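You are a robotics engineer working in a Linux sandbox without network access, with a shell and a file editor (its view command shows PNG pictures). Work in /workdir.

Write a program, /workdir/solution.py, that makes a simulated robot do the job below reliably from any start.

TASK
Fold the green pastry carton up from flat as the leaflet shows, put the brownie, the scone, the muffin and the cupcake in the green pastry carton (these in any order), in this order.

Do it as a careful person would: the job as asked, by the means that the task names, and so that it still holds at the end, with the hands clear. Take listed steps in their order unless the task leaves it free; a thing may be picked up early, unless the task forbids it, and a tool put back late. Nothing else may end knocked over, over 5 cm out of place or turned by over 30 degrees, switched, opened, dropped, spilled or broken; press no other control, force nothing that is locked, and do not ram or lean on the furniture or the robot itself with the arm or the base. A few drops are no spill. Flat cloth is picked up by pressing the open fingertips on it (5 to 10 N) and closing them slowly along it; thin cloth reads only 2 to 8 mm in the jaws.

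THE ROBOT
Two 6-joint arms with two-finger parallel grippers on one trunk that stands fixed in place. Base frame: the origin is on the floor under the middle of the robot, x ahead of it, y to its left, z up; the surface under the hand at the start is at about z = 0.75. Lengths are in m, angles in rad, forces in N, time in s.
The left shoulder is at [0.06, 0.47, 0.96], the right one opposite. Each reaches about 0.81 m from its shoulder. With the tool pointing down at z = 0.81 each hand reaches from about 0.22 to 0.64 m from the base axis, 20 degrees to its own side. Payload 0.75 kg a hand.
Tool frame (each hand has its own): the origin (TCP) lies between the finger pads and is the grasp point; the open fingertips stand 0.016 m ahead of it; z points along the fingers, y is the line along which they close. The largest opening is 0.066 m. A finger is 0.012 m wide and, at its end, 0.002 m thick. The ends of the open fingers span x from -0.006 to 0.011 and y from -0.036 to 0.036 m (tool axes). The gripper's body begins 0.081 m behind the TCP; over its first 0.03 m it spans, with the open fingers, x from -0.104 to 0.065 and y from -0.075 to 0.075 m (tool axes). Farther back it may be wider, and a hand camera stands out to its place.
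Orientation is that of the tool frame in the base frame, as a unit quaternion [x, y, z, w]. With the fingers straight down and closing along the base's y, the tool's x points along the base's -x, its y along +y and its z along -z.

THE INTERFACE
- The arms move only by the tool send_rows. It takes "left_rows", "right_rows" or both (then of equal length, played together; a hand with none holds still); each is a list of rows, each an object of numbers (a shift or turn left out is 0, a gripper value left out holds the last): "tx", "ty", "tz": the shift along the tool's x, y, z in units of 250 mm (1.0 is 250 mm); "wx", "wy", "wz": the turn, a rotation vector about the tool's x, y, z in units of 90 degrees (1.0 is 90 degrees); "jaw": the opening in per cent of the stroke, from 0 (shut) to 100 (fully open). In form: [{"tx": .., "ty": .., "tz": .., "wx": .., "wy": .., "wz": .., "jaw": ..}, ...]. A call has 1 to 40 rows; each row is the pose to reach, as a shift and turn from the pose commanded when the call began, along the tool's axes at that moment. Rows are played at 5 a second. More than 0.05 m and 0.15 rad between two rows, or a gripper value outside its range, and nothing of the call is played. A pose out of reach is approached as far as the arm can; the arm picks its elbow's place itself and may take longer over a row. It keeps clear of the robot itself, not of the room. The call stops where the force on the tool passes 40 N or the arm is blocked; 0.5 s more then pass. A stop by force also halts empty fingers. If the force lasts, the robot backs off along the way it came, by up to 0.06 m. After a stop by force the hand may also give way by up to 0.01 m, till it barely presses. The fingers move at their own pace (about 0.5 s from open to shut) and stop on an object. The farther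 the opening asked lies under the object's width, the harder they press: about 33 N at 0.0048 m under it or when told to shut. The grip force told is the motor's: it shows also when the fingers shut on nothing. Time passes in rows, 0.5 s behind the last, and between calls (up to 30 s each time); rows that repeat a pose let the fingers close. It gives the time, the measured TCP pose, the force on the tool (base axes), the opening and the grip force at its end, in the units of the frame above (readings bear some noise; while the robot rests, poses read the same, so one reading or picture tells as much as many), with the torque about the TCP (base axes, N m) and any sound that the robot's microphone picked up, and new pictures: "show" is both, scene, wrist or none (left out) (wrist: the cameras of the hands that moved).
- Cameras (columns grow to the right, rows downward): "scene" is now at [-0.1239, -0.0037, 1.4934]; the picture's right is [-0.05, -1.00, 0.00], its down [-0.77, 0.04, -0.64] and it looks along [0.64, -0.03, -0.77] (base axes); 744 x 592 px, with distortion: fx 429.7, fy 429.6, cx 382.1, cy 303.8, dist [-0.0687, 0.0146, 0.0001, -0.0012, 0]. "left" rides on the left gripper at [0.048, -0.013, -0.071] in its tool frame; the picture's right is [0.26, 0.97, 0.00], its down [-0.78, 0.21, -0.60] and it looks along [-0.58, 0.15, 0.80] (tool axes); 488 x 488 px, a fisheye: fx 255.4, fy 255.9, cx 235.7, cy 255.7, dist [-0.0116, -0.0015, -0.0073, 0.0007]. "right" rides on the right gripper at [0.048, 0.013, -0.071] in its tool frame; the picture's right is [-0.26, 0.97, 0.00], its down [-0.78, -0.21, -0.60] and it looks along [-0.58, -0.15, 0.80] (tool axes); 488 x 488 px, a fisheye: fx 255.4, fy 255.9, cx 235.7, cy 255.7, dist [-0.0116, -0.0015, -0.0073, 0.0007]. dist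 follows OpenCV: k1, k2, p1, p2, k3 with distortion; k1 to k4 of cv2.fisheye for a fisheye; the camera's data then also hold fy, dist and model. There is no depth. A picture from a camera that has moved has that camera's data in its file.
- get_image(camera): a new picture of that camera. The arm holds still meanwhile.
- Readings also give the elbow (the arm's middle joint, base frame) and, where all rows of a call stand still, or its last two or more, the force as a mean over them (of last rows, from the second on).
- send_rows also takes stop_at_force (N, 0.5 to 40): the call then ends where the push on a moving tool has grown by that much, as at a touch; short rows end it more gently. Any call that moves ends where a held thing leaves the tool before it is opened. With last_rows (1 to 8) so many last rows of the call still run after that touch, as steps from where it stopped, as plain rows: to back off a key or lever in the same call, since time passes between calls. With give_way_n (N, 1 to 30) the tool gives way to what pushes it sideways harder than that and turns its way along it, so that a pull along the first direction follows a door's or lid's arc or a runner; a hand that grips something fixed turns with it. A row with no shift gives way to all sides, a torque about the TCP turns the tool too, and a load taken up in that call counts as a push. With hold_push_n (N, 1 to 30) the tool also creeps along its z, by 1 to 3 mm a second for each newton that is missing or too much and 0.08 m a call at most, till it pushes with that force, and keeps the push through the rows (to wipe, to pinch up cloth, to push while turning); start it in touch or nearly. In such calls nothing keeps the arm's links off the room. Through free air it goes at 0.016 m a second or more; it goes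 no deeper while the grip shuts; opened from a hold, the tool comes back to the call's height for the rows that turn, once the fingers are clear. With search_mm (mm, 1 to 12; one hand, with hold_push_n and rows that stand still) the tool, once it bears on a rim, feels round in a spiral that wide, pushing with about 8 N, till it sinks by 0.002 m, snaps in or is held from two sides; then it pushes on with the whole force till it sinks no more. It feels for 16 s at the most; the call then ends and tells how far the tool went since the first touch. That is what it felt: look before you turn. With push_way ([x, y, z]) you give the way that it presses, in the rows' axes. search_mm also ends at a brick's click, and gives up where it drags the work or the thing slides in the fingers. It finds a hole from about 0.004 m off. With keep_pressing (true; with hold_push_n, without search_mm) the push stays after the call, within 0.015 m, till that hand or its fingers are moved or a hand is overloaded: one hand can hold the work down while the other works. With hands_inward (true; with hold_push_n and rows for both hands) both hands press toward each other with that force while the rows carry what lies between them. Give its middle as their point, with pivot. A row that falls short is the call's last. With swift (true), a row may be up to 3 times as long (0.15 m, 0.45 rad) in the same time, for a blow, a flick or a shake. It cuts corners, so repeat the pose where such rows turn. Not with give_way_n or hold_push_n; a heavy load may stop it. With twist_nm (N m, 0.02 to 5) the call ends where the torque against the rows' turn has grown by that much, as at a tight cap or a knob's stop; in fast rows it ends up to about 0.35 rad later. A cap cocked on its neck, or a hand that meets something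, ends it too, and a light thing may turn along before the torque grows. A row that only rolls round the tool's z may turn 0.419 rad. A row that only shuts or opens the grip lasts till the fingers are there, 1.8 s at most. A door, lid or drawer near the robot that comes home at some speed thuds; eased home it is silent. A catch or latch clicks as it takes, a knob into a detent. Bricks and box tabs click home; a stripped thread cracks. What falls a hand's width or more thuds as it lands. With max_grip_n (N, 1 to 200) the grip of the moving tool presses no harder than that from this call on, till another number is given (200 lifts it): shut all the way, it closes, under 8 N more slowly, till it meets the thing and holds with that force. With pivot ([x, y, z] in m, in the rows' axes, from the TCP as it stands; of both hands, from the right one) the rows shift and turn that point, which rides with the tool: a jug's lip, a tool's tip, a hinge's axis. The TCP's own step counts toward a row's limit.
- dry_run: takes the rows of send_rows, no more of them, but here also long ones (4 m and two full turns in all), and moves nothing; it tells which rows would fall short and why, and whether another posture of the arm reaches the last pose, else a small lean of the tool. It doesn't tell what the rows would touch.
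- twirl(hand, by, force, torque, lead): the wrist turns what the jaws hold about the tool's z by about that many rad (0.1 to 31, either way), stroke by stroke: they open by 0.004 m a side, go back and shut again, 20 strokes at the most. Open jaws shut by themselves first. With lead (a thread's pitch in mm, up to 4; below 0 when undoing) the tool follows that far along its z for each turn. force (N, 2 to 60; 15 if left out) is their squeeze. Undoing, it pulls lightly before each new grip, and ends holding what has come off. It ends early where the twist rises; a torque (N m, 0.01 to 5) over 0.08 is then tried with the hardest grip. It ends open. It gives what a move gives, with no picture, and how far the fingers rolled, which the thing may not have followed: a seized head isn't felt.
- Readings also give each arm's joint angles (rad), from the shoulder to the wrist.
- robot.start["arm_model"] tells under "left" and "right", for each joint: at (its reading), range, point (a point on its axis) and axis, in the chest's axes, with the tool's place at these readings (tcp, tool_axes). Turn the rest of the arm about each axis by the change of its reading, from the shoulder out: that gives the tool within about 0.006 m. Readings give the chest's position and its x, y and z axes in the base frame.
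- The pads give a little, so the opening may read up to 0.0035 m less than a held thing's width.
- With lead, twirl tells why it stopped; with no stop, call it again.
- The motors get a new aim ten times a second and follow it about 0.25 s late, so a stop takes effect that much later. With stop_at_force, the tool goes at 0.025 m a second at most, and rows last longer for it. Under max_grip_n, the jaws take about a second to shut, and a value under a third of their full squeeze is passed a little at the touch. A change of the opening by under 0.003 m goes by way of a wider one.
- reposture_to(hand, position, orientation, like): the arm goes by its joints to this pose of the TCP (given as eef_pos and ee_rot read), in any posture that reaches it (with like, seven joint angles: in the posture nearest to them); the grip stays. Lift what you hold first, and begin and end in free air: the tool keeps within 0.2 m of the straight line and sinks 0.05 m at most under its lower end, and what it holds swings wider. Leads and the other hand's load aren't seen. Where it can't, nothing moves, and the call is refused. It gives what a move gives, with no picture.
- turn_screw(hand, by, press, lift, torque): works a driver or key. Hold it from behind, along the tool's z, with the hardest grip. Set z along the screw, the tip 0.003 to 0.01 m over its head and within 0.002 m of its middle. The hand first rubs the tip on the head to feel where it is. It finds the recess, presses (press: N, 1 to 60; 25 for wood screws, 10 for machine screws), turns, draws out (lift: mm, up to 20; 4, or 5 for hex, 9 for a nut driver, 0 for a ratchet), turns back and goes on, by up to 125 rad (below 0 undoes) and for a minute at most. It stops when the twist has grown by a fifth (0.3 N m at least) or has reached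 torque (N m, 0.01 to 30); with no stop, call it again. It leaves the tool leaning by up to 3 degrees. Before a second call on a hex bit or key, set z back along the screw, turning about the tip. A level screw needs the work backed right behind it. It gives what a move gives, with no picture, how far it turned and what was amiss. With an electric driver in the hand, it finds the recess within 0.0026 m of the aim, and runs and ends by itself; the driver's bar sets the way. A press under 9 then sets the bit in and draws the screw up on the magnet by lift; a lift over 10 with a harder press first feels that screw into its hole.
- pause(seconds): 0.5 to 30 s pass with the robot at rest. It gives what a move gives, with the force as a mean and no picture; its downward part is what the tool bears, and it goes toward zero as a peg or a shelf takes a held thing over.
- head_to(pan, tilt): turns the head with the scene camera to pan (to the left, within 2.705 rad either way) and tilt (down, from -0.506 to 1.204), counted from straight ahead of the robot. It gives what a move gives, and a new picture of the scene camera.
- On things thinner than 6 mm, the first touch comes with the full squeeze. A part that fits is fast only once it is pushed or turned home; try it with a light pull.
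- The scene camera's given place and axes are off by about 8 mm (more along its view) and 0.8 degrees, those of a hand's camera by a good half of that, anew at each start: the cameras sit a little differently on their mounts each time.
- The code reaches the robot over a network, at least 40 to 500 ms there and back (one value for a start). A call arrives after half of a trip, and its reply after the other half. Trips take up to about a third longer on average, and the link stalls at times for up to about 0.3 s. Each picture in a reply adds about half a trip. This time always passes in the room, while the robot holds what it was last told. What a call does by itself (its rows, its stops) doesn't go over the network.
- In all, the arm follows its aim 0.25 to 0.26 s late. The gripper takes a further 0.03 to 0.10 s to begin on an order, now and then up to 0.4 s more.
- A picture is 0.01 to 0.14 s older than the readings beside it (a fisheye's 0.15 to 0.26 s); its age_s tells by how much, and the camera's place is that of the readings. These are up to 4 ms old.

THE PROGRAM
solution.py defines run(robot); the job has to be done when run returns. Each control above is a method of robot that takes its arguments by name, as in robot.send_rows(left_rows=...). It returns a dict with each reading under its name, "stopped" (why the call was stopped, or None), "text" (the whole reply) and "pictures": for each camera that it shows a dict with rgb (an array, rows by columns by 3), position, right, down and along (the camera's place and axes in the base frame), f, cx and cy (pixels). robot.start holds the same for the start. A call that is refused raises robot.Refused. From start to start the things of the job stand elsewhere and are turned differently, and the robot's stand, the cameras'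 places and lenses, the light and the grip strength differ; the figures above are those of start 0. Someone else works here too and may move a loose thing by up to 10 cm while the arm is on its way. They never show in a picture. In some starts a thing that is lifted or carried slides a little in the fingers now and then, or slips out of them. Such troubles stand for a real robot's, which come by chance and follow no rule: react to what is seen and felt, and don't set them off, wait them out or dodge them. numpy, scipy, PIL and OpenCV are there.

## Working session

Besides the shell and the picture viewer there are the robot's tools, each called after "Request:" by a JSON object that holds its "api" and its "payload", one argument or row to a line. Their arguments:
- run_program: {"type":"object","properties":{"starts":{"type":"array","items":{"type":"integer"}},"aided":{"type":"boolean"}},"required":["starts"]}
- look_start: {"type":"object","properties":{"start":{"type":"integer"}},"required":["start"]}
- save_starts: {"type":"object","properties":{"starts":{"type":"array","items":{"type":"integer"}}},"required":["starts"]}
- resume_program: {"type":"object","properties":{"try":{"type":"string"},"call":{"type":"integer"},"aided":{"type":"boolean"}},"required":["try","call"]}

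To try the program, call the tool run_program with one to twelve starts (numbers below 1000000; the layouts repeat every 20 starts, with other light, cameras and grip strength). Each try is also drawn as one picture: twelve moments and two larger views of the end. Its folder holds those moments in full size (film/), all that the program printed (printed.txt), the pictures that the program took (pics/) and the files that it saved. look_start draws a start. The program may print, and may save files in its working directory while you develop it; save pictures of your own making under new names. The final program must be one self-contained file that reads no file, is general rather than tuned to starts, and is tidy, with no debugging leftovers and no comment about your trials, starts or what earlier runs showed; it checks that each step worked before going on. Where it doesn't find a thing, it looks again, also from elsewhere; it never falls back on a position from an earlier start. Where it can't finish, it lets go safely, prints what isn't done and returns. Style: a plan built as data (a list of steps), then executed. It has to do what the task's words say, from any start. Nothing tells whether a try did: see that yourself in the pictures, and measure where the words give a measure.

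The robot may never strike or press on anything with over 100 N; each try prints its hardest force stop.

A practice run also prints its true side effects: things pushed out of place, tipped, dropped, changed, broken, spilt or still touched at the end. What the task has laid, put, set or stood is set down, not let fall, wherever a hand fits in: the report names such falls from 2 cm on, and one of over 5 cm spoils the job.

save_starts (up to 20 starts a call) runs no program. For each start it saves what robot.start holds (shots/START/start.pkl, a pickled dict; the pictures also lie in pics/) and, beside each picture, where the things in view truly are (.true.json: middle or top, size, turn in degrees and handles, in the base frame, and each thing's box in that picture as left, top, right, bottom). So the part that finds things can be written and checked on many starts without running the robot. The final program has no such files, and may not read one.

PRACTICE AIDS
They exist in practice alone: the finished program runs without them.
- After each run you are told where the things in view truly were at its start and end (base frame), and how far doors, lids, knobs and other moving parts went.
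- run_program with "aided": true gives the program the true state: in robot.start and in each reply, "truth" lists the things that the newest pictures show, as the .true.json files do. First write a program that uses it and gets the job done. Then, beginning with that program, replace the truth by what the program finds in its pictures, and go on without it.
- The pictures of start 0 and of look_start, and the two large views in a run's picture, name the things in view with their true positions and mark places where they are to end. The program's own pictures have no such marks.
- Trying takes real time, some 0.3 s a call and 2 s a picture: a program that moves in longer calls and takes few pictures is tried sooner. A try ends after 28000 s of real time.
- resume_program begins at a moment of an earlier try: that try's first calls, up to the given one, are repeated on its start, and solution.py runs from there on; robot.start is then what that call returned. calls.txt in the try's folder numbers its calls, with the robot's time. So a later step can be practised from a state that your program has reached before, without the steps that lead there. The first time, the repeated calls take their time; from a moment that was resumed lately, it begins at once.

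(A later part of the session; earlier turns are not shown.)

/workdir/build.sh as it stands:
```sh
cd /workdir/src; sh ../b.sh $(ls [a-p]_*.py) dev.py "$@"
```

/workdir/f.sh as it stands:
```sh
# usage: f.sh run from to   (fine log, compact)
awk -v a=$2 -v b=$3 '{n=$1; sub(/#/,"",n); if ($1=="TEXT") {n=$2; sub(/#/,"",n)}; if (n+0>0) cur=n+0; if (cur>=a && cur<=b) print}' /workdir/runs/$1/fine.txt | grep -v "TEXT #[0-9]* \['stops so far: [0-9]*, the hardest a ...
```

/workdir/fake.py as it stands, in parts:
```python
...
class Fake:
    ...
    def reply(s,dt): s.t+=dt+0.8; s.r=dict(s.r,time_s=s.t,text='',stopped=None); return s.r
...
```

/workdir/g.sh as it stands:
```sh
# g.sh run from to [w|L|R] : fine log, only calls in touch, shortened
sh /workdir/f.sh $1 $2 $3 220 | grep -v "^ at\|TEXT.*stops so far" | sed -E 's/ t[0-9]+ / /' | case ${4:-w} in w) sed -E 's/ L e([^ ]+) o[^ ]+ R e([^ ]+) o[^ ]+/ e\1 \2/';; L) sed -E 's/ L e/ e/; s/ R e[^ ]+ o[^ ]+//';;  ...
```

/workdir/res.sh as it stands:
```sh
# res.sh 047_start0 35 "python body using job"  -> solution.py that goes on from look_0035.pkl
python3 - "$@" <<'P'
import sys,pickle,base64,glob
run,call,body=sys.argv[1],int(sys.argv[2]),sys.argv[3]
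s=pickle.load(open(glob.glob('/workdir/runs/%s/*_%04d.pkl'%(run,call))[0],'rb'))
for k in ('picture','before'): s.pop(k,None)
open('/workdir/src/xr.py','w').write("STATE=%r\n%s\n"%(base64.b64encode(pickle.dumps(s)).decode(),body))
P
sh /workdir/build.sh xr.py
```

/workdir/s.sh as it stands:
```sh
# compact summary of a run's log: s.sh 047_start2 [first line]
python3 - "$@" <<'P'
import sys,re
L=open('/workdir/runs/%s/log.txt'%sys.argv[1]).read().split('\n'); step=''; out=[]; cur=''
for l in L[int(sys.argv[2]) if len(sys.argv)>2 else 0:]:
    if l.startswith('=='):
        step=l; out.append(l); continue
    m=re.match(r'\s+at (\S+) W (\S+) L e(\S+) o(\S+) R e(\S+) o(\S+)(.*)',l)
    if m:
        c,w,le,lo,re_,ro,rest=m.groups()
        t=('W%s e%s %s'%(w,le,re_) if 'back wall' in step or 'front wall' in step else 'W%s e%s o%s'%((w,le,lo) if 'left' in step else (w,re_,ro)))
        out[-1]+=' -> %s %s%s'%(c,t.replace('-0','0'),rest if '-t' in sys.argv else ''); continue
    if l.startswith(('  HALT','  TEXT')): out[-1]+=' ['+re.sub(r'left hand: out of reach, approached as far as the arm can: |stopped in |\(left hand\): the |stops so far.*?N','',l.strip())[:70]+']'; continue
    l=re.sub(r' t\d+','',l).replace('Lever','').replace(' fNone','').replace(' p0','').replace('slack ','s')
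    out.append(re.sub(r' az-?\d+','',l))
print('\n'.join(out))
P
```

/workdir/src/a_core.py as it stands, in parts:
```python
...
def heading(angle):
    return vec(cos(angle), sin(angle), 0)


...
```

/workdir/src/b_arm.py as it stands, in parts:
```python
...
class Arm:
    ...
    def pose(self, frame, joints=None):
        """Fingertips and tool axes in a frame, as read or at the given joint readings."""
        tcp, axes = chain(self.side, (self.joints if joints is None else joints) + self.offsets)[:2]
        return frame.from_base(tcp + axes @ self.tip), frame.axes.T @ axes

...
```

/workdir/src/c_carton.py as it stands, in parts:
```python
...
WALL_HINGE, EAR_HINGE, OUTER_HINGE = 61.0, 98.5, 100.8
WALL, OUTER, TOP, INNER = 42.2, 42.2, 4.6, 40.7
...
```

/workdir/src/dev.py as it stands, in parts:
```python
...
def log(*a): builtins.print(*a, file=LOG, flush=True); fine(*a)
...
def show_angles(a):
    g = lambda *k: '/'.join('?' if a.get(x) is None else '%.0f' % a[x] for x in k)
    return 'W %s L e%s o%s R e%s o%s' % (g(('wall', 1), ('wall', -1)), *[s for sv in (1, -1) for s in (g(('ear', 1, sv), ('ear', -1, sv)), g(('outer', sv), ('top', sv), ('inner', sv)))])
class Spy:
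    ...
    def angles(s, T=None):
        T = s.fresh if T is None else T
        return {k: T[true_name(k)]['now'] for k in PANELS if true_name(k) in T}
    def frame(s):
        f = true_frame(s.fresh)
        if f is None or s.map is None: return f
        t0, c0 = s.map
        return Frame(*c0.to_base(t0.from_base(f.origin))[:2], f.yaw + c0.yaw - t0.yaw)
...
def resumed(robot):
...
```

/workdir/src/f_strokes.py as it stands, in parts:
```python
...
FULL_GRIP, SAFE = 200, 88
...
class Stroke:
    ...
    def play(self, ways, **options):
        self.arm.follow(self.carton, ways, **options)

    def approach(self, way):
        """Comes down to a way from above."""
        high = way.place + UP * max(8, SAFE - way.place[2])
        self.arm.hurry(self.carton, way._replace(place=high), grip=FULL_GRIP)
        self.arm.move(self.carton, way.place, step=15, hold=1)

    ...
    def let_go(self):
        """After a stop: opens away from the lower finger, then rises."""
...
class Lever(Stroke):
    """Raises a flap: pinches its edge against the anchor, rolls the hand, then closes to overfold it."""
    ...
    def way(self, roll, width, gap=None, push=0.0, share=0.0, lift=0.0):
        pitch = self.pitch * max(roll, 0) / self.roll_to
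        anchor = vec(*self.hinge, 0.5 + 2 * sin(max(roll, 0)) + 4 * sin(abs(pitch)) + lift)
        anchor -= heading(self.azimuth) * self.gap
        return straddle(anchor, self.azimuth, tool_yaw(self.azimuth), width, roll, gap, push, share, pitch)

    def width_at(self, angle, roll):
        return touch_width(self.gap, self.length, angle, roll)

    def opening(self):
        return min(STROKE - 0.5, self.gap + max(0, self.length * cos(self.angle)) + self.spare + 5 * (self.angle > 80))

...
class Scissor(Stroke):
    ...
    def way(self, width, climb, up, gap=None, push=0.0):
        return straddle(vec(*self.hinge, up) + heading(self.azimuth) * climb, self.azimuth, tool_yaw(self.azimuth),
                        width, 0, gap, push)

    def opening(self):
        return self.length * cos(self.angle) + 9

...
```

```bash
cd /workdir; sh s.sh 047_start0 | tail -32; echo; sh s.sh 047_start8 | tail -24; ls runs/047_start0/*.pkl | tail -12 | xargs -n1 basename | tr '\n' ' '; ls runs/047_start8/*.pkl | tail -12 | xargs -n1 basename | tr '\n' ' '
```

```text
 #225 Carry(320,94,0 1) s6 -> 321,94,-1 W87/75 e-10/-12 o0/0/0
 #230 EarSweep s31 -> 324,98,-1 W69/75 e75/-12 o1/0/0
== fold in the right front ear #236 t594 real 930
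 #236 Carry(360,98,0 -1) s2 -> 361,100,-0 W69/86 e75/-12 o0/0/0
 #241 EarSweep s32 -> 358,105,-9 W70/76 e75/80 o0/0/0
== crease the right inner wall #247 t629 real 989
 #247 Carry(338,145,0 -1) s37 -> 339,143,0 W70/86 e75/80 o0/0/0
 #252 (0,-148 gap21 a-0 r36) s29 -> 339,144,-0 W71/86 e75/80 o0/1/1
 #257 (0,-148 gap21 a3 r36) s30 [HALT row 3 held thing left the tool;] -> 340,147,0 W74/86 e75/80 o0/1/0
 #264 (0,-148 gap21 a1 r36) s30 -> 342,151,1 W78/86 e75/80 o0/1/1
 #269 (0,-148 gap21 a2 r36) s33 -> 345,161,0 W80/86 e72/80 o0/2/19
 #276 (0,-148 gap22 a21 r28 f152) s40 -> 346,166,1 W79/86 e70/80 o0/3/20
 #282 (0,-148 gap22 a22 r28 f152) s44 -> 350,181,0 W79/86 e68/80 o0/3/25
 #289 (0,-148 gap24 a27 r28 f152) s47 [HALT row 3 held thing left the tool;] -> 352,210,1 W79/86 e62/80 o0/1/40
 #299 (0,-148 gap29 a41 r17 f152) s67 [HALT row 6 held thing left the tool;] -> 359,219,-2 W79/86 e71/80 o0/4/74
== raise the right end wall #309 t791 real 1205
 #309 (0,-101 gap7 a0 r36) s50 -> 360,223,-2 W78/85 e73/80 o15/4/74
 #317 (0,-101 gap15 a15 r34 f103) s50 -> 359,227,-2 W77/82 e75/80 o27/4/74
 #325 (0,-101 gap19 a27 r34 f104) s50 -> 359,234,-2 W77/82 e75/80 o28/4/74
 #331 (0,-101 gap19 a28 r34 f104) s50 -> 359,235,-2 W77/80 e75/80 o28/3/74
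 #337 (0,-101 gap19 a28 r34 f104) s49 -> 360,240,-2 W77/80 e75/80 o27/4/74
 #343 (0,-101 gap19 a27 r34 f104) s50 -> 359,243,-2 W70/70 e76/80 o56/3/59
== stand the back wall upright #352 t900 real 1365
 #352 Carry(323,223,0 1) s2 -> 326,222,-1 W86/70 e74/76 85/80
== stand the front wall upright #357 t914 real 1384
 #357 (-61,0 gap22 a70 r6 f91) s9 -> 328,221,-1 W86/86 e74/76 85/84
== roll the right end over and lock it #364 t933 real 1405
 #364 RollOver s70 -> 340,185,9 W85/85 e82/82 o41/12/73
 #378 RollOver s65 [HALT row 10 force on the tool passed] -> 338,203,9 W86/86 e85/85 o55/13/74
FAILED Unfinished('the flap does not stay up')
end #386 real 1477


 #243 (0,-148 gap22 a23 r28 f152) s42 [HALT row 1 held thing left the tool;] -> 443,241,-9 W86/85 e75/74 o0/1/24
 #253 (0,-148 gap23 a24 r28 f152) s62 [HALT row 3 held thing left the tool;] -> 444,249,-10 W86/84 e75/73 o0/3/55
 #263 (0,-148 gap32 a57 r17 f152) s77 [HALT row 10 force on the tool passed] -> 448,254,-11 W86/84 e66/58 o0/3/54
 #270 (0,-148 gap32 a57 r17 f152) s80 -> 449,260,-11 W86/83 e70/68 o0/3/71
== raise the right end wall #278 t687 real 1100
 #278 (0,-101 gap7 a0 r36) s80 -> 454,260,-14 W80/77 e74/71 o13/3/71
 #286 Carry(466,204,0 -1) s71 -> 466,202,-1 W80/85 e74/71 o12/3/71
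 #291 (0,-101 gap15 a12 r34 f103) s29 -> 467,206,-1 W78/78 e75/74 o23/3/71
 #299 (0,-101 gap17 a23 r34 f104) s34 -> 466,211,-1 W78/77 e75/74 o24/3/71
 #305 (0,-101 gap18 a24 r34 f104) s38 -> 466,215,-1 W78/77 e75/74 o24/3/71
 #311 (0,-101 gap18 a24 r34 f104) s41 -> 465,219,-0 W77/76 e75/74 o33/3/71
 #318 (0,-101 gap21 a33 r34 f105) s46 -> 465,220,-0 W73/72 e76/75 o52/3/63
== stand the back wall upright #326 t806 real 1268
 #326 Carry(409,196,0 -1) s103 -> 412,194,-1 W73/84 e77/72 76/82
 #331 (61,0 gap22 a73 r6 f91) s29 -> 408,194,-1 W85/84 e77/72 83/82
== stand the front wall upright #338 t841 real 1315
 #338 (-61,0 gap22 a84 r6 f91) s44 -> 411,193,-1 W85/84 e77/72 83/82
 #345 (-61,0 gap22 a84 r6 f99) s46 -> 413,193,-1 W85/84 e77/72 83/82
== roll the right end over and lock it #352 t877 real 1361
 #352 RollOver s42 [HALT row 10 force on the tool passed] -> 415,207,-1 W86/84 e84/83 o52/3/72
 #360 RollOver s59 [HALT row 16 force on the tool passed] -> 415,213,-3 W86/84 e84/83 o52/3/72
FAILED Unfinished('the flap does not stay up')
end #368 real 1412

look_0299.pkl look_0309.pkl look_0317.pkl look_0325.pkl look_0331.pkl look_0337.pkl look_0343.pkl look_0352.pkl look_0357.pkl look_0364.pkl look_0378.pkl look_0386.pkl look_0291.pkl look_0299.pkl look_0305.pkl look_0311.pkl look_0318.pkl look_0326.pkl look_0331.pkl look_0338.pkl look_0345.pkl look_0352.pkl look_0360.pkl look_0368.pkl 
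```

```bash
cd /workdir; cat sim2.py
```

```text
"""my own rough stand-in for the robot's left arm and the carton (design aid only)"""
import mujoco, numpy as np, math, cv2, copy
from scipy.spatial.transform import Rotation as Rot
from scipy.spatial import ConvexHull
exec(open('/workdir/kin.py').read())
KPS=[55,240,227,10.4,40,11.]; FR=[0.3,2.2,1.7,0.03,0.08,0.04]
def f(*a): return ' '.join('%.6g'%x for x in np.ravel(a))
MESH={}
def prism(name,pts,t=0.75):
    MESH[name]=np.array([(x,y,z) for x,y in pts for z in (-t,t)])*1e-3
    return f'<geom type="mesh" mesh="{name}" class="card"/>'
def rect(name,x0,x1,y0,y1,t=0.75):
    return f'<geom type="box" size="{f(np.array([abs(x1-x0)/2,abs(y1-y0)/2,t])*1e-3)}" pos="{f(np.array([(x0+x1)/2,(y0+y1)/2,0])*1e-3)}" class="card"/>'
def build(P):
    def hinge(n,ax,k): return f'<joint name="{n}" axis="{f(ax)}" stiffness="{k*1e-3/D}" damping="{k*1e-3/D*0.02}" armature="2e-6" frictionloss="{k*1e-3*P["hf"]}" range="-60 {P["lim"]}"/>'
    c=rect('f',-61,61,-94.1,94.1)
    for sv in (1,-1):
        for a,b in ((-60.2,-45.2),(-19.5,19.5),(45.2,60.2)): c+=rect('f',a,b,sv*94.1,sv*98.2)
        c+=rect('f',-60.2,60.2,sv*98.2,sv*100.8)
    for su,nm in ((1,'back'),(-1,'front')):
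        c+=f'<body name="{nm} wall" pos="{su*0.061} 0 0">'+hinge(nm+' wall',(0,-su,0),P['kw'])+rect('w',-su*0.6,su*42.2,-97.7,97.7)
        for sv,e in ((1,'left'),(-1,'right')):
            pts=[(su*h,sv*l) for l,h in [(0.8,2.2),(53,2.2),(57,7),(57,24.5),(33.5,38),(0.8,41)]]
            c+=f'<body name="{e} {nm} ear" pos="0 {sv*0.0985} 0">'+hinge(f'{e} {nm} ear',(sv,0,0),P['ke'])+prism(e+nm,pts)+'</body>'
        c+='</body>'
    for sv,e in ((1,'left'),(-1,'right')):
        c+=f'<body name="{e} outer wall" pos="0 {sv*0.1008} 0">'+hinge(e+' outer wall',(sv,0,0),P['ko'])+rect('o',-61.7,61.7,-sv*0.5,sv*42.2)
        c+=f'<body name="{e} wall top" pos="0 {sv*0.0422} 0">'+hinge(e+' wall top',(sv,0,0),P['kt'])+rect('t',-59,59,0,sv*4.6)
        c+=f'<body name="{e} inner wall" pos="0 {sv*0.0046} 0">'+hinge(e+' inner wall',(sv,0,0),P['ki'])+rect('i',-56,56,0,sv*40.7)+rect('a',22,42,sv*40.7,sv*42.9)+rect('b',-22,-42,sv*40.7,sv*42.9)+'</body></body></body>'
    fing=''
    for s in (1,-1):
        v=[]
        for h in (0,72):
            for x in (-1,1):
                v+=[(3+x*(5+0.31*h),s*h*0.105,16-h),(3+x*(5+0.2*h),s*(2+h*0.42),16-h)]
        MESH[f'fin{s}']=np.array(v)*1e-3
        fing+=f'<body name="fin{s}" gravcomp="1"><inertial pos="0 0 -0.03" mass="0.06" diaginertia="3e-5 3e-5 1e-5"/><joint name="fin{s}" type="slide" axis="0 {s} 0" range="0 0.033" damping="60" armature="0.3"/><geom type="mesh" mesh="fin{s}" class="hand" priority="1" friction="{P["mu"]} 0.003 0.0001" solref="{P["soft"]} 1"/></body>'
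    q0=Rot.from_matrix(R0).as_quat()
    J=lambda i,ax: f'<joint name="q{i}" axis="{ax}" damping="{KPS[i]*0.12}" frictionloss="{FR[i]}" armature="{KPS[i]*0.001}" solimpfriction="0.999 0.9999 0.001" solreffriction="0.004 1"/>'
    I=lambda m,p: f'<inertial pos="{p}" mass="{m}" diaginertia="{m*0.003} {m*0.003} {m*0.003}"/>'
    xml=f'''<mujoco><option timestep="0.001" integrator="implicitfast" cone="elliptic" impratio="10" noslip_iterations="3"/><compiler angle="degree"/>
<default><geom solref="0.002 1" solimp="0.99 0.999 0.001"/><default class="card"><geom density="270" friction="{P['mc']} 0.001 0.0001" contype="1" conaffinity="1"/></default><default class="hand"><geom contype="0" conaffinity="1" mass="0.001"/></default></default>
<asset>{''.join(f'<mesh name="{n}" vertex="{f(v)}"/>' for n,v in MESH.items())}</asset>
<worldbody><geom name="table" type="plane" size="2 2 1" pos="0 0 0.75" friction="{P['mt']} 0.001 0.0001"/>
<body name="carton" pos="0.36 0.14 0.75075"><freejoint/>{c}</body>
<body pos="0.06 0.47 0.96" gravcomp="1">{J(0,"0 0 1")}{I(0.5,"0 0 0")}<body gravcomp="1">{J(1,"0 1 0")}{I(0.8,"0 0 0.2")}<body pos="0.06 0 0.3" euler="0 -90 0" gravcomp="1">{J(2,"0 1 0")}{I(0.4,"0.1 0 0")}
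<body pos="0.3 0 0" gravcomp="1">{J(3,"1 0 0")}{I(0.3,"-0.05 0 0")}<body gravcomp="1">{J(4,"0 1 0")}{I(0.1,"0.04 0 0")}<body gravcomp="1">{J(5,"1 0 0")}{I(0.3,"0.08 0 0")}
<body name="tool" pos="0.2 0 0" quat="{f(q0[3],*q0[:3])}" gravcomp="1"><geom type="box" size="0.025 0.075 0.012" pos="0 0 -0.093" class="hand"/><geom type="box" size="0.016 0.018 0.015" pos="0.049 -0.013 -0.07" class="hand"/><geom type="box" size="0.025 0.022 0.025" pos="-0.079 0 -0.104" class="hand"/>{fing}</body>
</body></body></body></body></body></body></worldbody>
<contact>{"".join(f'<exclude body1="carton" body2="{n}"/>' for n in ("back wall","front wall","left outer wall","right outer wall"))}{''.join(f'<exclude body1="{e} outer wall" body2="{e} inner wall"/>' for e in ('left','right') if P['ghost'])}</contact>
<equality><joint joint1="fin1" joint2="fin-1" solref="0.002 1" solimp="0.999 0.9999 0.001"/></equality>
<actuator>{''.join(f'<position joint="q{i}" kp="{KPS[i]}"/>' for i in range(6))}<position joint="fin1" kp="27000" forcerange="-42 42"/></actuator></mujoco>'''
    return mujoco.MjModel.from_xml_string(xml)
PAR=dict(kw=5.5,ke=1.1,ko=3.4,kt=3.3,ki=3.1,hf=1.3,lim=178,mu=0.7,mc=0.35,mt=0.3,soft=0.004,ghost=0,floor=0.2,decay=28,G=21)
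HINGES=['back wall','front wall']+[f'{e} {n}' for e in ('left','right') for n in ('back ear','front ear','outer wall','wall top','inner wall')]
class Fake:
    class Refused(Exception): pass
    def __init__(s,sets={},pose=(0.36,0.14,0),dq=None,**P):
        s.P={**PAR,**P}; s.m=build(s.P); s.d=mujoco.MjData(s.m); m,d=s.m,s.d; s.dq=np.zeros(6) if dq is None else np.array(dq)
        s.hq=np.array([m.joint(n).qposadr[0] for n in HINGES]); s.aq=np.array([m.joint(f'q{i}').qposadr[0] for i in range(6)]); s.fq=[m.joint(f'fin{k}').qposadr[0] for k in (1,-1)]
        d.qpos[:2]=pose[:2]; d.qpos[3:7]=[math.cos(pose[2]*D/2),0,0,math.sin(pose[2]*D/2)]
        for n,a in sets.items(): d.qpos[m.joint(n).qposadr[0]]=min(a*0.92,88) *D if "ear" not in n else 88*D; m.qpos_spring[m.joint(n).qposadr[0]]=a*D
        s.cap=m.qpos_spring[s.hq].copy(); s.hj=np.array([m.joint(n).id for n in HINGES]); s.k0=m.jnt_stiffness[s.hj].copy(); s.latched=set(); s.heard=''; s.soften()
        s.cmd=(np.array([0.36,0.14,0.88]),Rz(-90*D)@DOWN); s.qc=ik('left',*s.cmd); d.qpos[s.aq]=s.qc+s.dq; d.ctrl[:6]=s.qc+s.dq; d.qpos[s.fq]=0.033; s.jaw=0.033; d.ctrl[6]=0.033; s.gmax=s.P['G']; s.frames=[]; s.film=0
        s.advance(s.qc,0.3); s.start=s.read()
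    def soften(s):
        s.m.qpos_spring[s.hq]=s.cap*0.92; s.m.jnt_stiffness[s.hj]=s.k0*(s.P['floor']+(1-s.P['floor'])*np.exp(-s.cap/D/s.P['decay']))
    def advance(s,q,T):
        m,d=s.m,s.d; n=max(1,int(round(T/0.01))); q0=s.qc
        for k in range(1,n+1):
            d.ctrl[:6]=q0+(q-q0)*k/n+s.dq; d.ctrl[6]+=np.clip(s.jaw-d.ctrl[6],-0.00066 if s.gmax>15 else -0.00015,0.00066); m.actuator_forcerange[6]=[-2*s.gmax,42]
            mujoco.mj_step(m,d,10); th=d.qpos[s.hq]; r=m.qpos_spring[s.hq]
            s.cap=np.maximum(s.cap,0.6*(th-12*D)); s.soften()
            for e,i in (('left',4),('right',9)):
                if e not in s.latched and abs(th[i]/D-90)<6 and th[i+1]/D>86 and abs(th[i:i+3].sum()/D-270)<3.5: s.latched.add(e); s.heard='click, click'
                if e in s.latched: s.cap[i:i+3]=np.array([90,88,93])*D; m.qpos_spring[s.hq[i:i+3]]=s.cap[i:i+3]; m.jnt_stiffness[s.hj[i:i+3]]=s.k0[i:i+3]*4
        s.qc=q
    def force(s):
        F=np.zeros(3); c6=np.zeros(6); t=s.m.body('tool').id
        for i,c in enumerate(s.d.contact):
            b=s.m.geom_bodyid[c.geom]
            if (b>=t).any():
                mujoco.mj_contactForce(s.m,s.d,i,c6); F+=c.frame.reshape(3,3).T@c6[:3]*(1 if b[1]>=t else -1)
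        return F
    def contacts(s):
        out={}; c6=np.zeros(6); nm=lambda b: s.m.body(b).name.replace('left ','l').replace('right ','r').replace(' wall','').replace(' ','')
        for i,c in enumerate(s.d.contact):
            mujoco.mj_contactForce(s.m,s.d,i,c6); k='|'.join(sorted(nm(b) for b in s.m.geom_bodyid[c.geom])); out[k]=out.get(k,0)+c6[0]
        return ' '.join(f'{k}={v:.1f}' for k,v in out.items() if v>0.3 and 'world' not in k.replace('fin1|world','').replace('fin-1|world',''))
    def read(s,stopped=None):
        d,m=s.d,s.m; q=d.qpos[s.aq]-s.dq; p,R=fk('left',q); b=d.body('carton'); M=b.xmat.reshape(3,3)
        T=[dict(name='green pastry carton',centre=list(b.xpos),yaw=math.atan2(M[1,0],M[0,0])/D-90,tilt=round(math.acos(min(1,M[2,2]))/D))]
        T+=[dict(name='green pastry carton '+n,now=d.qpos[a]/D,pivot=list(d.body(n).xpos),axis=list(d.joint(n).xaxis)) for n,a in zip(HINGES,s.hq)]
        return {'time_s':d.time,'left_eef_pos':list(p),'left_ee_rot':list(Rot.from_matrix(R).as_quat()),'left_contact_force':list(s.force()),'left_moment':[0,0,0],'left_width':round(float(d.qpos[s.fq].sum()),4),'left_gripper_force':max(0,-d.actuator_force[6]/2),
          'left_joint angles':[-q[0],q[1],0,q[2],-q[3],q[4],-q[5]],'right_eef_pos':[0.33,-0.35,1.05],'right_ee_rot':[0,1,0,0],'right_joint angles':[0,0,0,1.5,0,1.5,0],'truth':T,'stopped':stopped,'text':'time_s'+('\nheard: '+s.heard if s.heard else ''),'pictures':{}}
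    def send_rows(s,left_rows=None,right_rows=None,show=None,max_grip_n=None,**kw):
        if max_grip_n: s.gmax=min(s.P['G'],max_grip_n)
        s.heard=''
        p0,Q0=s.cmd; stop=None
        for i,r in enumerate(left_rows or []):
            p=p0+Q0@np.array([r['tx'],r['ty'],r['tz']])*0.25; R=Q0@rotv(np.array([r['wx'],r['wy'],r['wz']])*math.pi/2); s.cmd=(p,R)
            if 'jaw' in r: s.jaw=r['jaw']/100*0.033-(0.002 if r['jaw']==0 else 0)
            s.advance(ik('left',p,R),0.2)
            if s.film: s.snap()
            if np.linalg.norm(s.force())>40: stop='row %d force'%(i+1); s.qc=s.d.qpos[s.aq]-s.dq; s.cmd=fk('left',s.qc); break
        s.advance(s.qc,0.5); return s.read(stop)
    def shapes(s):
        m,d=s.m,s.d; out=[]
        for i in range(1,m.ngeom):
            if m.geom_type[i]==7: k=m.geom_dataid[i]; v=m.mesh_vert[m.mesh_vertadr[k]:][:m.mesh_vertnum[k]]
            else: v=np.array([(x,y,z) for x in (-1,1) for y in (-1,1) for z in (-1,1)])*m.geom_size[i]
            out.append((m.body(m.geom_bodyid[i]).name,v@d.geom_xmat[i].reshape(3,3).T+d.geom_xpos[i]))
        return out
    def snap(s,tag=''): s.frames.append((tag,s.shapes()))
def sheet(frames,centre,views='side',cols=6,px=2.0,size=(130,110),out='/workdir/v/a.png'):
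    """outline drawings: side = along u, end = along v, top"""
    tiles=[]; AX={'side':((0,-1,0),(0,0,-1)),'end':((1,0,0),(0,0,-1)),'top':((0,-1,0),(-1,0,0))}
    for view in views.split(','):
        A=np.array(AX[view],float); W,H=int(size[0]*px),int(size[1]*px)
        for tag,sh in frames:
            im=np.full((H,W,3),255,np.uint8)
            for n,v in sh:
                if view=='top' and n=='tool': continue
                if view=='top' and 'fin' in n: v=v[np.argsort(v[:,2])[:4]]
                col=(0,0,220) if 'fin' in n or n=='tool' else (200,80,0) if 'ear' in n else (190,190,190) if n in('back wall','front wall') and view!='end' else (0,130,0)
                uv=(v-centre)@A.T*1e3*px+[W/2,H/2 if view=='top' else H-16]
                cv2.polylines(im,[cv2.convexHull((uv*16).astype(np.int32))],True,col,1,cv2.LINE_AA,4)
            cv2.putText(im,tag,(3,12),0,0.4,(0,0,0),1,cv2.LINE_AA); im[:,-1]=im[-1]=120; tiles.append(im)
    while len(tiles)%cols: tiles.append(tiles[0]*0+255)
    cv2.imwrite(out,np.vstack([np.hstack(tiles[i:i+cols]) for i in range(0,len(tiles),cols)]))
```

```bash
cd /workdir; sh g.sh 047_start0 364 378 R; echo; sh g.sh 047_start8 352 360 R; grep -n "def hook" -A22 old/f_strokes_047.py
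```

```text
 #364 n14 [18.9 -84.4 111.4] [-47.1 -84.2 111.4] w66.0 g0 F-4,6,0 W 86/86 e85/84 o52/3/59 c3,-1,-0
== roll the right end over and lock it #364 real 1405
 #364 RollOver slack 70
 #365 n10 [-21.3 -153.2 95.2] [20.5 -118 83.3] w56.0 g0 F-7,6,1 W 86/86 e85/84 o52/3/59 c0,-0,-0
 #366 n2 [-21.2 -153.7 88.4] [20.9 -118.7 76.4] w56.0 g0 F-0,-1,4 W 86/86 e85/84 o52/3/59 c0,-0,-0
 #367 n22 [-23 -100.5 46.6] [18.6 -65.4 32.4] w56.3 g1 F3,-5,4 W 87/87 e89/89 o84/7/111 c-1,1,0
 #368 n17 [-24.9 -76.7 20.8] [22.4 -52.4 3.2] w56.0 g0 F6,-5,-4 W 86/87 e89/89 o87/20/120 c-3,-2,-1
 #369 n22 [21.7 -109.8 18.6] [21.8 -72.1 18.7] w37.7 g0 F7,-8,-5 W 86/85 e82/82 o42/12/74 c12,-36,10
 #370 n5 [20 -104.5 13.9] [20.1 -84.7 14] w19.8 g0 F-5,6,3 W 86/85 e82/82 o42/12/74 c12,-36,10
 #371 n12 [20.1 -98.6 7.6] [20.1 -98.6 7.6] w0.0 g24 F2,-0,3 W 86/85 e82/82 o42/12/74 c12,-36,10
 #372 n13 [18 -94.4 0.7] [18 -94.4 0.7] w0.0 g23 F-3,4,16 W 86/85 e82/82 o42/12/74 c12,-36,10
 #373 n4 [17.8 -94.6 1.1] [17.8 -94.6 1.1] w0.0 g24 F-4,6,3 W 86/85 e82/82 o42/12/74 c12,-36,10
 #374 n2 [18.5 -95 1.2] [18.5 -95 1.2] w0.0 g23 F2,-5,8 W 86/85 e82/82 o42/12/74 c12,-36,10
 #375 n2 [17.7 -95.1 1] [17.7 -95.1 1] w0.0 g23 F2,-7,8 W 86/85 e82/82 o42/12/74 c12,-36,10
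 #376 n2 [17.2 -94.9 0.7] [17.2 -94.9 0.7] w0.0 g24 F5,-7,6 W 86/85 e82/82 o42/12/74 c12,-36,10
 #377 n11 [21 -116.2 84.8] [21.2 -60.2 85] w56.0 g0 F0,-1,-4 W 85/85 e82/82 o41/12/73 c12,-37,10
 #378 n9 [18.2 -85.4 109.7] [-47.8 -84.5 109.9] w66.0 g0 F6,-8,-2 W 85/85 e82/82 o41/12/73 c12,-37,10
 #378 RollOver slack 65

 #352 n14 [18.9 -84 112.3] [-47.1 -83.4 112.4] w66.0 g0 F-9,10,-0 W 85/84 e83/82 o46/3/63 c2,-1,0
== roll the right end over and lock it #352 real 1361
 #352 RollOver slack 42
 #353 n10 [-21.1 -157.8 93.7] [21 -122.7 81.8] w56.1 g0 F-12,11,1 W 85/84 e83/82 o46/3/63 c-0,0,0
 #354 n2 [-20.5 -158.9 85.7] [21.6 -123.8 73.7] w56.1 g0 F2,-3,3 W 85/84 e83/82 o46/3/63 c-0,0,0
 #355 n22 [-23 -108.8 57.9] [18.8 -75 44.1] w55.5 g0 F8,-10,7 W 88/88 e124/124 o57/7/113 c-2,14,-0
 TEXT #356 ['stopped in row 10 (left hand): the force on the tool passed its limit at 46 N (the readings are from after the stop); the commanded pose 
 #356 n17 [-25.6 -99.5 60.7] [20.5 -73.7 44.7] w55.2 g0 F-4,4,1 W 89/89 e135/135 o60/7/113 c0,14,-0
 HALT stopped in row 10 (left hand): the force on the tool passed 
 #357 n4 [-34.6 -103.4 64.6] [20.4 -72.3 45.3] w66.0 g0 F5,-3,-4 W 86/85 e86/86 o60/6/111 c2,14,-1
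 #358 n2 [-36.3 -102.8 79.8] [18.6 -71.8 60.5] w66.0 g0 F-1,0,-5 W 86/85 e86/85 o60/5/90 c2,15,-0
 #359 n3 [-35.4 -103.7 146.5] [19.8 -73.1 127.3] w66.0 g0 F-1,0,-4 W 86/84 e84/83 o52/3/72 c2,15,-0
 #360 n13 [20.7 -84.6 111.9] [-45.3 -84.6 111.9] w66.0 g0 F4,-3,2 W 86/84 e84/83 o52/3/72 c2,15,-0
 #360 RollOver slack 59
382:    def hook(self, outer, crease):
383-        """A bears on the inner wall and so levers the outer wall upright. Returns where B then is."""
384-        slope = outer + crease - 180
385-        a = self.on_inner_wall(outer, slope) + vec(0, 6, 8)
386-        self.approach(self.way(a, a + self.span(35, 12)))
387-        ways = []
388-        for k in np.linspace(0, 1, 7):
389-            a = self.on_inner_wall(outer + 2 * k, slope * (1 - k) - 4 * k) + EY * 4 * (1 - k)
390-            ways.append(self.way(a, a + self.span(35, 12 + 2 * k), 0, k, 0))
391-        ways += ways[-1:] * 2
392-        for angle, slope in ((65, 2), (72, 9), (78, 16), (83, 24)):
393-            a = self.on_inner_wall(max(angle, outer), slope) - EY * 8 * min(1, (angle - 58) / 22)
394-            ways += [self.way(a, a + self.span(35, 14), 3, 3, 0)] * 3
395-        self.play(ways + ways[-1:])
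396-        return a + self.span(35, 14)
397-
398-    def press_top(self, b):
399-        """B presses on the knee until the narrow top folds. Returns where A then is."""
400-        ways = [self.way(b - UP - self.span(35, 14), b - UP, 3, push) for push in (5, 8, 8, 8)]
401-        for out, up, pitch, push, inward, down in ((32, 18, 5, 13, 0, 1), (29, 21, 9, 15, 1, 2),
402-                                                   (27, 21, 14, 15, 2, 3.5), (27, 21, 19, 15, 3, 4.5)):
403-            tip = b - vec(0, inward, down)
404-            ways += [self.way(tip - self.span(out, up), tip, pitch, push)] * 3
```

```bash
cd /workdir; sh g.sh 047_start0 338 351 R | cut -c1-120; echo; sh g.sh 047_start8 312 325 R | cut -c1-120
```

```text
 #338 n7 [-0.4 -148.4 90.8] [-0.5 -84.1 87.3] w64.4 g0 F-5,8,1 W 77/80 e75/80 o28/3/74 c0,0,0
 #339 n3 [-2.5 -147.1 63.8] [-2 -82.8 60.3] w64.4 g0 F1,-0,4 W 77/80 e75/80 o28/3/74 c0,0,0
 #340 n15 [-1.9 -142 3.7] [-2.1 -84.2 0.6] w57.8 g4 F-1,0,16 W 77/80 e75/80 o28/3/74 c0,-0,-0
 #341 n3 [-3.1 -135 13.3] [-1.7 -86.5 1.8] w49.9 g1 F1,-7,15 W 77/80 e75/80 o46/4/74 c0,2,-0
 #342 n11 [-0 -148.6 87.2] [0.2 -83 83] w65.7 g0 F-0,-0,-5 W 77/80 e75/80 o27/4/74 c1,6,0
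 #343 n9 [21.5 -85 111.8] [-44.2 -84.6 111.7] w65.7 g0 F6,-7,-2 W 77/80 e75/80 o27/4/74 c1,6,0
 #343 Lever(0,-101 az-90 gap19 a27 r34 f104 p0) slack 50
 #344 n7 [1.9 -147.7 91.9] [1.5 -82.1 88.1] w65.7 g0 F-6,6,2 W 77/80 e75/80 o27/4/74 c0,0,0
 #345 n3 [2.1 -147.8 64.2] [1.7 -82.2 60.3] w65.7 g0 F-0,-0,3 W 77/80 e75/80 o27/4/74 c0,0,0
 #346 n15 [0.5 -142.2 4.6] [0.3 -78.8 1.4] w63.4 g9 F2,-1,19 W 77/80 e75/80 o28/4/74 c0,-0,-0
 #347 n3 [-0.8 -137 14.8] [0.1 -82.9 1.9] w55.6 g5 F1,-2,14 W 77/80 e75/80 o47/4/74 c0,0,0
 #348 n3 [-3.2 -125.4 20.7] [-0.5 -83.5 2.2] w45.9 g0 F3,-5,15 W 77/80 e84/86 o72/3/74 c0,-0,-0
 #349 n4 [-3 -113.9 22.2] [-0.5 -83 2.3] w36.9 g0 F2,-7,15 W 77/80 e95/97 o92/4/74 c0,0,-0
 #350 n4 [-2.7 -104.2 15.9] [-1 -83.2 2.4] w25.0 g0 F4,-7,16 W 72/72 e136/136 o107/2/58 c-0,1,-0
 #351 n16 [-3.8 -140.9 94.9] [-3.4 -83.4 79.7] w59.5 g0 F-0,1,-5 W 70/70 e76/80 o56/3/59 c-1,3,-0

 #312 n7 [-0.8 -149.8 91.5] [-0.8 -84.2 87.9] w65.7 g0 F-12,10,0 W 78/77 e75/74 o24/3/71 c0,0,0
 #313 n3 [0.4 -150.5 66.9] [0.2 -84.9 63.1] w65.7 g0 F2,-1,3 W 78/77 e75/74 o24/3/71 c0,0,0
 #314 n15 [-1.1 -143.6 4.4] [-1.6 -84.3 0.8] w59.4 g8 F4,-4,16 W 78/77 e75/74 o24/3/71 c-0,-0,0
 #315 n3 [-3 -137.4 12.9] [-1.9 -86.8 1.4] w51.9 g3 F4,-7,16 W 78/77 e75/74 o43/4/73 c0,-0,-0
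 #316 n3 [-3.9 -125.3 18.8] [-1 -86.7 2.7] w42.0 g0 F7,-9,16 W 77/76 e84/84 o70/3/72 c0,-0,-0
 #317 n13 [-1.9 -148 85.4] [-1.8 -82.2 81.3] w66.0 g0 F-0,-0,-6 W 77/76 e75/74 o33/3/71 c-1,4,1
 #318 n9 [19.4 -82.6 108.4] [-46.6 -82.5 108.9] w66.0 g0 F9,-8,-2 W 77/76 e75/74 o33/3/71 c-1,4,1
 #318 Lever(0,-101 az-90 gap21 a33 r34 f105 p0) slack 46
 #319 n7 [3.4 -142.9 91.8] [2.5 -77 88.2] w66.0 g0 F-12,10,1 W 77/76 e75/74 o33/3/71 c0,0,0
 #320 n3 [0.1 -145.1 66.1] [-0 -79.2 62.4] w66.0 g0 F2,-2,4 W 77/76 e75/74 o33/3/71 c0,0,0
 #321 n15 [1 -135.4 4.6] [0.5 -80.3 1.3] w55.2 g2 F5,-2,18 W 77/76 e75/74 o41/3/71 c0,-1,0
 #322 n3 [-0.6 -127.8 12.7] [0.8 -81.9 2.4] w47.1 g0 F7,-7,16 W 77/76 e82/81 o63/2/71 c0,-1,0
 #323 n5 [-3.6 -116.8 24.7] [0.6 -81.6 3.3] w41.4 g0 F7,-9,16 W 77/76 e89/89 o87/2/71 c0,-1,0
 #324 n4 [-1.9 -105 17.7] [0.8 -81.3 3.3] w27.9 g0 F8,-8,17 W 74/73 e135/134 o104/3/63 c0,-1,-0
 #325 n17 [-2.2 -139.7 91.1] [-1.7 -79.9 75.2] w61.8 g0 F0,0,-6 W 73/72 e76/75 o52/3/63 c0,1,-0
```

```bash
cd /workdir; sh g.sh 047_start0 253 308 R | grep -v "n[0-9]* \[[-0-9. ]* \(8\|9\|10\|11\|4\|5\)[0-9]\.*[0-9]*\] \[" | sed -E 's/ W [^ ]+//; s/TEXT.*row/row/' | cut -c1-105
```

```text
 #255 n20 [-2.9 -183.9 7.1] [-2.7 -130 0.7] w54.3 g0 F1,-4,18 e77/80 o-0/2/1 c0,-1,-0
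 #257 Lever(0,-148 az-90 gap21 a3 r36 fNone p0) slack 30
 #260 n20 [-2 -187.1 9.2] [-2.1 -127.5 1.8] w60.1 g4 F1,-6,16 e79/82 o-0/7/6 c0,0,0
 row 3 (left hand): the held thing left the tool; the commanded pose is now the measured one']
 #261 n3 [-3.7 -180.8 17.3] [-2.7 -131.8 6.2] w50.3 g0 F-5,10,3 e76/82 o-0/1/0 c0,0,0
 HALT stopped in row 3 (left hand): the held thing left the tool; 
 #262 n2 [-6 -178.2 20] [-4.1 -132.8 2] w48.9 g0 F0,-6,13 e75/94 o-0/1/0 c0,0,0
 #264 Lever(0,-148 az-90 gap21 a1 r36 fNone p0) slack 30
 #267 n20 [-2.5 -185.9 8.2] [-2.3 -132.2 1.6] w54.1 g0 F2,-8,15 e77/80 o-0/1/1 c1,1,0
 #269 Lever(0,-148 az-90 gap21 a2 r36 fNone p0) slack 33
 #272 n20 [-2.2 -186.7 9.2] [-2.6 -128.1 1.4] w59.2 g3 F2,-10,14 e75/82 o-0/8/8 c1,0,1
 #273 n3 [-5.2 -177.9 23.3] [-2.9 -125.2 2] w56.9 g5 F5,-12,14 e75/102 o-0/15/21 c7,3,-2
 #274 n3 [-5.8 -166.6 31.7] [-1.9 -123.4 2.5] w52.3 g4 F1,-8,15 e75/119 o0/8/46 c6,7,-2
 #276 Lever(0,-148 az-90 gap22 a21 r28 f152 p0) slack 40
 #279 n14 [-0.7 -186.8 4.4] [-0.8 -125.2 1.2] w61.7 g3 F2,-2,17 e70/82 o0/2/19 c1,-0,0
 #280 n3 [-2.5 -179.7 17.4] [-1.3 -127.9 2.1] w54.0 g6 F2,-8,12 e72/90 o-0/4/36 c2,2,0
 #282 Lever(0,-148 az-90 gap22 a22 r28 f152 p0) slack 44
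 #285 n14 [0.1 -186.5 4.9] [0.3 -127.1 1.5] w59.5 g5 F2,-4,18 e69/80 o-0/3/20 c1,-1,1
 #286 n3 [-1.4 -178.5 16.3] [-0.1 -128.8 1.2] w52.0 g6 F1,-6,13 e69/89 o-0/5/39 c2,1,-0
 #287 n3 [-4.1 -166.7 22.1] [-1.3 -127 2.2] w44.5 g6 F2,-8,15 e69/96 o-0/2/53 c6,9,-2
 #289 Lever(0,-148 az-90 gap24 a27 r28 f152 p0) slack 47
 #292 n14 [-1.7 -184.5 5] [-1.9 -125.1 1.4] w59.5 g7 F3,-4,15 e68/82 o-0/1/28 c0,-1,0
 #293 n3 [-3.5 -177.7 16.9] [-2 -124.8 1.6] w55.1 g3 F5,-11,11 e68/96 o-0/4/46 c1,-0,-0
 row 3 (left hand): the held thing left the tool; the commanded pose is now the measured one']
 #294 n3 [-4.7 -164 21.6] [-1.9 -124.7 2.2] w43.9 g0 F-0,-1,3 e68/107 o-0/12/68 c1,1,-0
 HALT stopped in row 3 (left hand): the held thing left the tool; 
 #295 n2 [-3 -162.6 21.8] [-0.9 -124 2.4] w43.2 g0 F-2,-4,13 e68/97 o-0/8/58 c-0,11,1
 #296 n5 [-2.5 -144.1 12.1] [-1.2 -120 1.5] w26.3 g0 F-1,-2,16 e63/80 o-0/5/69 c-2,25,2
 #297 n5 [-1.8 -134.9 5.4] [-1.2 -120.8 1.4] w14.6 g0 F-1,-4,14 e63/80 o-0/8/77 c-0,25,1
 #299 Lever(0,-148 az-90 gap29 a41 r17 f152 p0) slack 67
 #302 n10 [-0.2 -183.5 3.9] [-0.3 -117.6 0.8] w66.0 g0 F-3,6,20 e62/89 o0/1/40 c0,-0,0
 #303 n6 [-0.7 -173.7 18.2] [0.7 -119.1 2.1] w56.9 g0 F2,-7,14 e62/101 o-0/6/55 c1,-1,0
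 #304 n6 [-0.9 -155.2 11.5] [0.1 -121 1.4] w35.7 g0 F3,-7,13 e62/101 o-0/11/82 c2,-2,-0
 row 6 (left hand): the held thing left the tool; the commanded pose is now the measured one']
 #305 n6 [-1.6 -139.7 7.2] [-0.9 -120.8 1.7] w19.8 g1 F-2,1,1 e75/100 o-0/5/140 c8,-0,-3
 HALT stopped in row 6 (left hand): the held thing left the tool; 
 #306 n4 [-1.6 -168.8 22.3] [0.2 -123.3 8.8] w47.5 g0 F-5,8,2 e71/80 o0/4/74 c7,9,-2
 #307 n2 [-2.6 -168.6 38.2] [-0.8 -123 24.8] w47.5 g0 F0,0,-5 e71/80 o0/4/74 c7,9,-2
```

```bash
cd /workdir; cat > /tmp/e1.py <<'E'
def pinch(job, L, roll0, share, push, grip, wait, top=7, rows=4):
    L.arm, L.carton = job.arm, job.robot.frame() or job.carton
    arm = job.arm; width = L.opening()
    L.approach(L.way(roll0, width, lift=10)) if arm.pose(L.carton)[0][2] > 40 else None
    L.play([L.way(roll0, width, lift=z) for z in (6, 2, 0.5)] + [L.way(roll0, width, None, push * k, share) for k in (0.3, 0.7, 1, 1)], grip=FULL_GRIP)
    p, R = arm.pose(L.carton); za, zb = sorted([(p + s * R[:, 1] * arm.width / 2) for s in (1, -1)], key=lambda q: q @ heading(L.azimuth))
    w = L.width_at(0, roll0) - 1.5; jaw = w - 5.5
    L.play([L.way(roll0, w + 2, jaw, push, share)] * wait, grip=grip); w1, g1 = arm.width, arm.reply['left_gripper_force']
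    L.play([L.way(roll0, w + 1, jaw, push, s * share) for s in (0.66, 0.33)] + [L.way(roll0 + (top - roll0) * (k / (rows - 1)) ** 1.5, w, jaw, push) for k in range(rows)])
    a = job.robot.angles()
    log('r%.1f s%.1f N%d G%d wait%d: zA %.1f zB %.1f | w %.1f g%.1f -> w %.1f g%.1f' % (roll0, share, push, grip, wait, za[2], zb[2], w1, g1, arm.width, arm.reply['left_gripper_force']), show_angles(a)[-18:])
    L.play([L.way(3, width, None, 6), L.way(2, width, None, 3), L.way(1, width, lift=4), L.way(0, width, lift=8)], grip=FULL_GRIP)
def run(robot):
    job = resumed(robot)
    L = Lever((0, -(OUTER_HINGE + OUTER + TOP)), -90, 21, INNER, 0, 36, grip=5)
    for c in ((-1.5,.5,16,5,4),(-1.5,.5,16,5,4),(-2.5,.5,16,5,4),(-2.5,.5,16,5,4),(-1.5,.8,16,5,4),(-1.5,.5,10,5,4),(-1.5,.5,16,9,4),(-2.5,.7,16,9,4),(-1.5,.5,16,3,4),(-0.7,.5,16,5,4)):
        try: pinch(job, L, *c)
        except Halt: L.let_go()
E
sh res.sh 047_start0 252 "$(cat /tmp/e1.py)"; ls runs/047_start0/*0252*
```

```text
runs/047_start0/look_0252.pkl
```

Request:
{"api": "resume_program", "payload": {
  "try": "047_start0",
  "call": 252,
  "aided": true
}}

```text
start 0: the program ran to its end; ended at 731 s after 42 calls; force stops 4, the hardest at 48 N; side effects: none; picture: runs/050_start0/film.png
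truly, at the start (base frame, m): green pastry carton middle [0.287, 0.125, 0.751], turned -83.0 degrees; brownie middle [0.363, -0.296, 0.767], turned -105.0 degrees; green pastry carton inside top [0.291, 0.126, 0.752], turned -83.0 degrees; scone middle [0.276, -0.274, 0.77], turned -95.0 degrees; muffin middle [0.299, -0.187, 0.776], turned -90.0 degrees; cupcake middle [0.386, -0.209, 0.78], turned -100.0 degrees; sponge middle [0.53, -0.32, 0.766]; green pastry carton right outer wall middle [0.303, 0.004, 0.751], turned to 0.0 degrees (shut 90.0, open 0.0); green pastry carton right wall top middle [0.306, -0.019, 0.751], turned to 0.0 degrees (shut 90.0, open 0.0); green pastry carton right inner wall middle [0.308, -0.041, 0.751], turned to 0.0 degrees (shut 90.0, open 0.0); green pastry carton right front ear middle [0.223, -0.008, 0.751], turned to 0.0 degrees (shut 90.0, open 0.0); green pastry carton right back ear middle [0.383, 0.012, 0.751], turned to 0.0 degrees (shut 90.0, open 0.0); green pastry carton front wall middle [0.206, 0.115, 0.751], turned to 0.0 degrees (shut 90.0, open 0.0); green pastry carton back wall middle [0.369, 0.136, 0.751], turned to 0.0 degrees (shut 90.0, open 0.0); marker pen middle [0.53, -0.22, 0.759], turned -2.0 degrees; steel platter middle [0.331, -0.242, 0.755], turned -105.0 degrees
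truly, at the end (base frame, m): green pastry carton middle [0.345, 0.156, 0.751], turned -93.0 degrees; brownie middle [0.363, -0.296, 0.767], turned -105.0 degrees; green pastry carton inside top [0.349, 0.156, 0.752], turned -93.0 degrees; scone middle [0.276, -0.274, 0.77], turned -95.0 degrees; muffin middle [0.299, -0.187, 0.776], turned -90.0 degrees; cupcake middle [0.386, -0.209, 0.78], turned -100.0 degrees; green pastry carton right inner wall middle [0.335, -0.012, 0.751], turned to 0.2 degrees (shut 90.0, open 0.0); green pastry carton right wall top middle [0.336, 0.011, 0.751], turned to 0.6 degrees (shut 90.0, open 0.0); green pastry carton right outer wall middle [0.338, 0.034, 0.751], turned to -0.0 degrees (shut 90.0, open 0.0); green pastry carton right front ear middle [0.302, 0.055, 0.772], turned to 79.8 degrees (shut 90.0, open 0.0); green pastry carton right back ear middle [0.377, 0.049, 0.774], turned to 75.3 degrees (shut 90.0, open 0.0); green pastry carton front wall middle [0.282, 0.16, 0.772], turned to 85.8 degrees (shut 90.0, open 0.0); green pastry carton back wall middle [0.409, 0.152, 0.772], turned to 82.4 degrees (shut 90.0, open 0.0); order card middle [0.5, 0.05, 0.75], turned -88.0 degrees; ink pad middle [0.499, -0.105, 0.757], turned -90.0 degrees; steel platter middle [0.331, -0.242, 0.755], turned -105.0 degrees
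truly, parts that move: green pastry carton right outer wall turns from 90 (shut) to 0 (open) degrees: 0 at the start, -0.1 to 1.3 on the way, -0 at the end; green pastry carton right wall top turns from 90 (shut) to 0 (open) degrees: 0 at the start, -0.2 to 7.9 on the way, 0.6 at the end; green pastry carton right inner wall turns from 90 (shut) to 0 (open) degrees: 0 at the start, -0.2 to 7.6 on the way, 0.2 at the end; green pastry carton right front ear turns from 90 (shut) to 0 (open) degrees: 0 at the start, -29 to 147.3 on the way, 79.8 at the end; green pastry carton right back ear turns from 90 (shut) to 0 (open) degrees: 0 at the start, -31.6 to 143.7 on the way, 75.3 at the end; green pastry carton front wall turns from 90 (shut) to 0 (open) degrees: 0 at the start, 0 to 154.8 on the way, 85.8 at the end; green pastry carton back wall turns from 90 (shut) to 0 (open) degrees: 0 at the start, 0 to 153.4 on the way, 82.4 at the end; green pastry carton left back ear turns from 90 (shut) to 0 (open) degrees: 17.5 at the start, -31.6 to 144 on the way, 75.3 at the end
```

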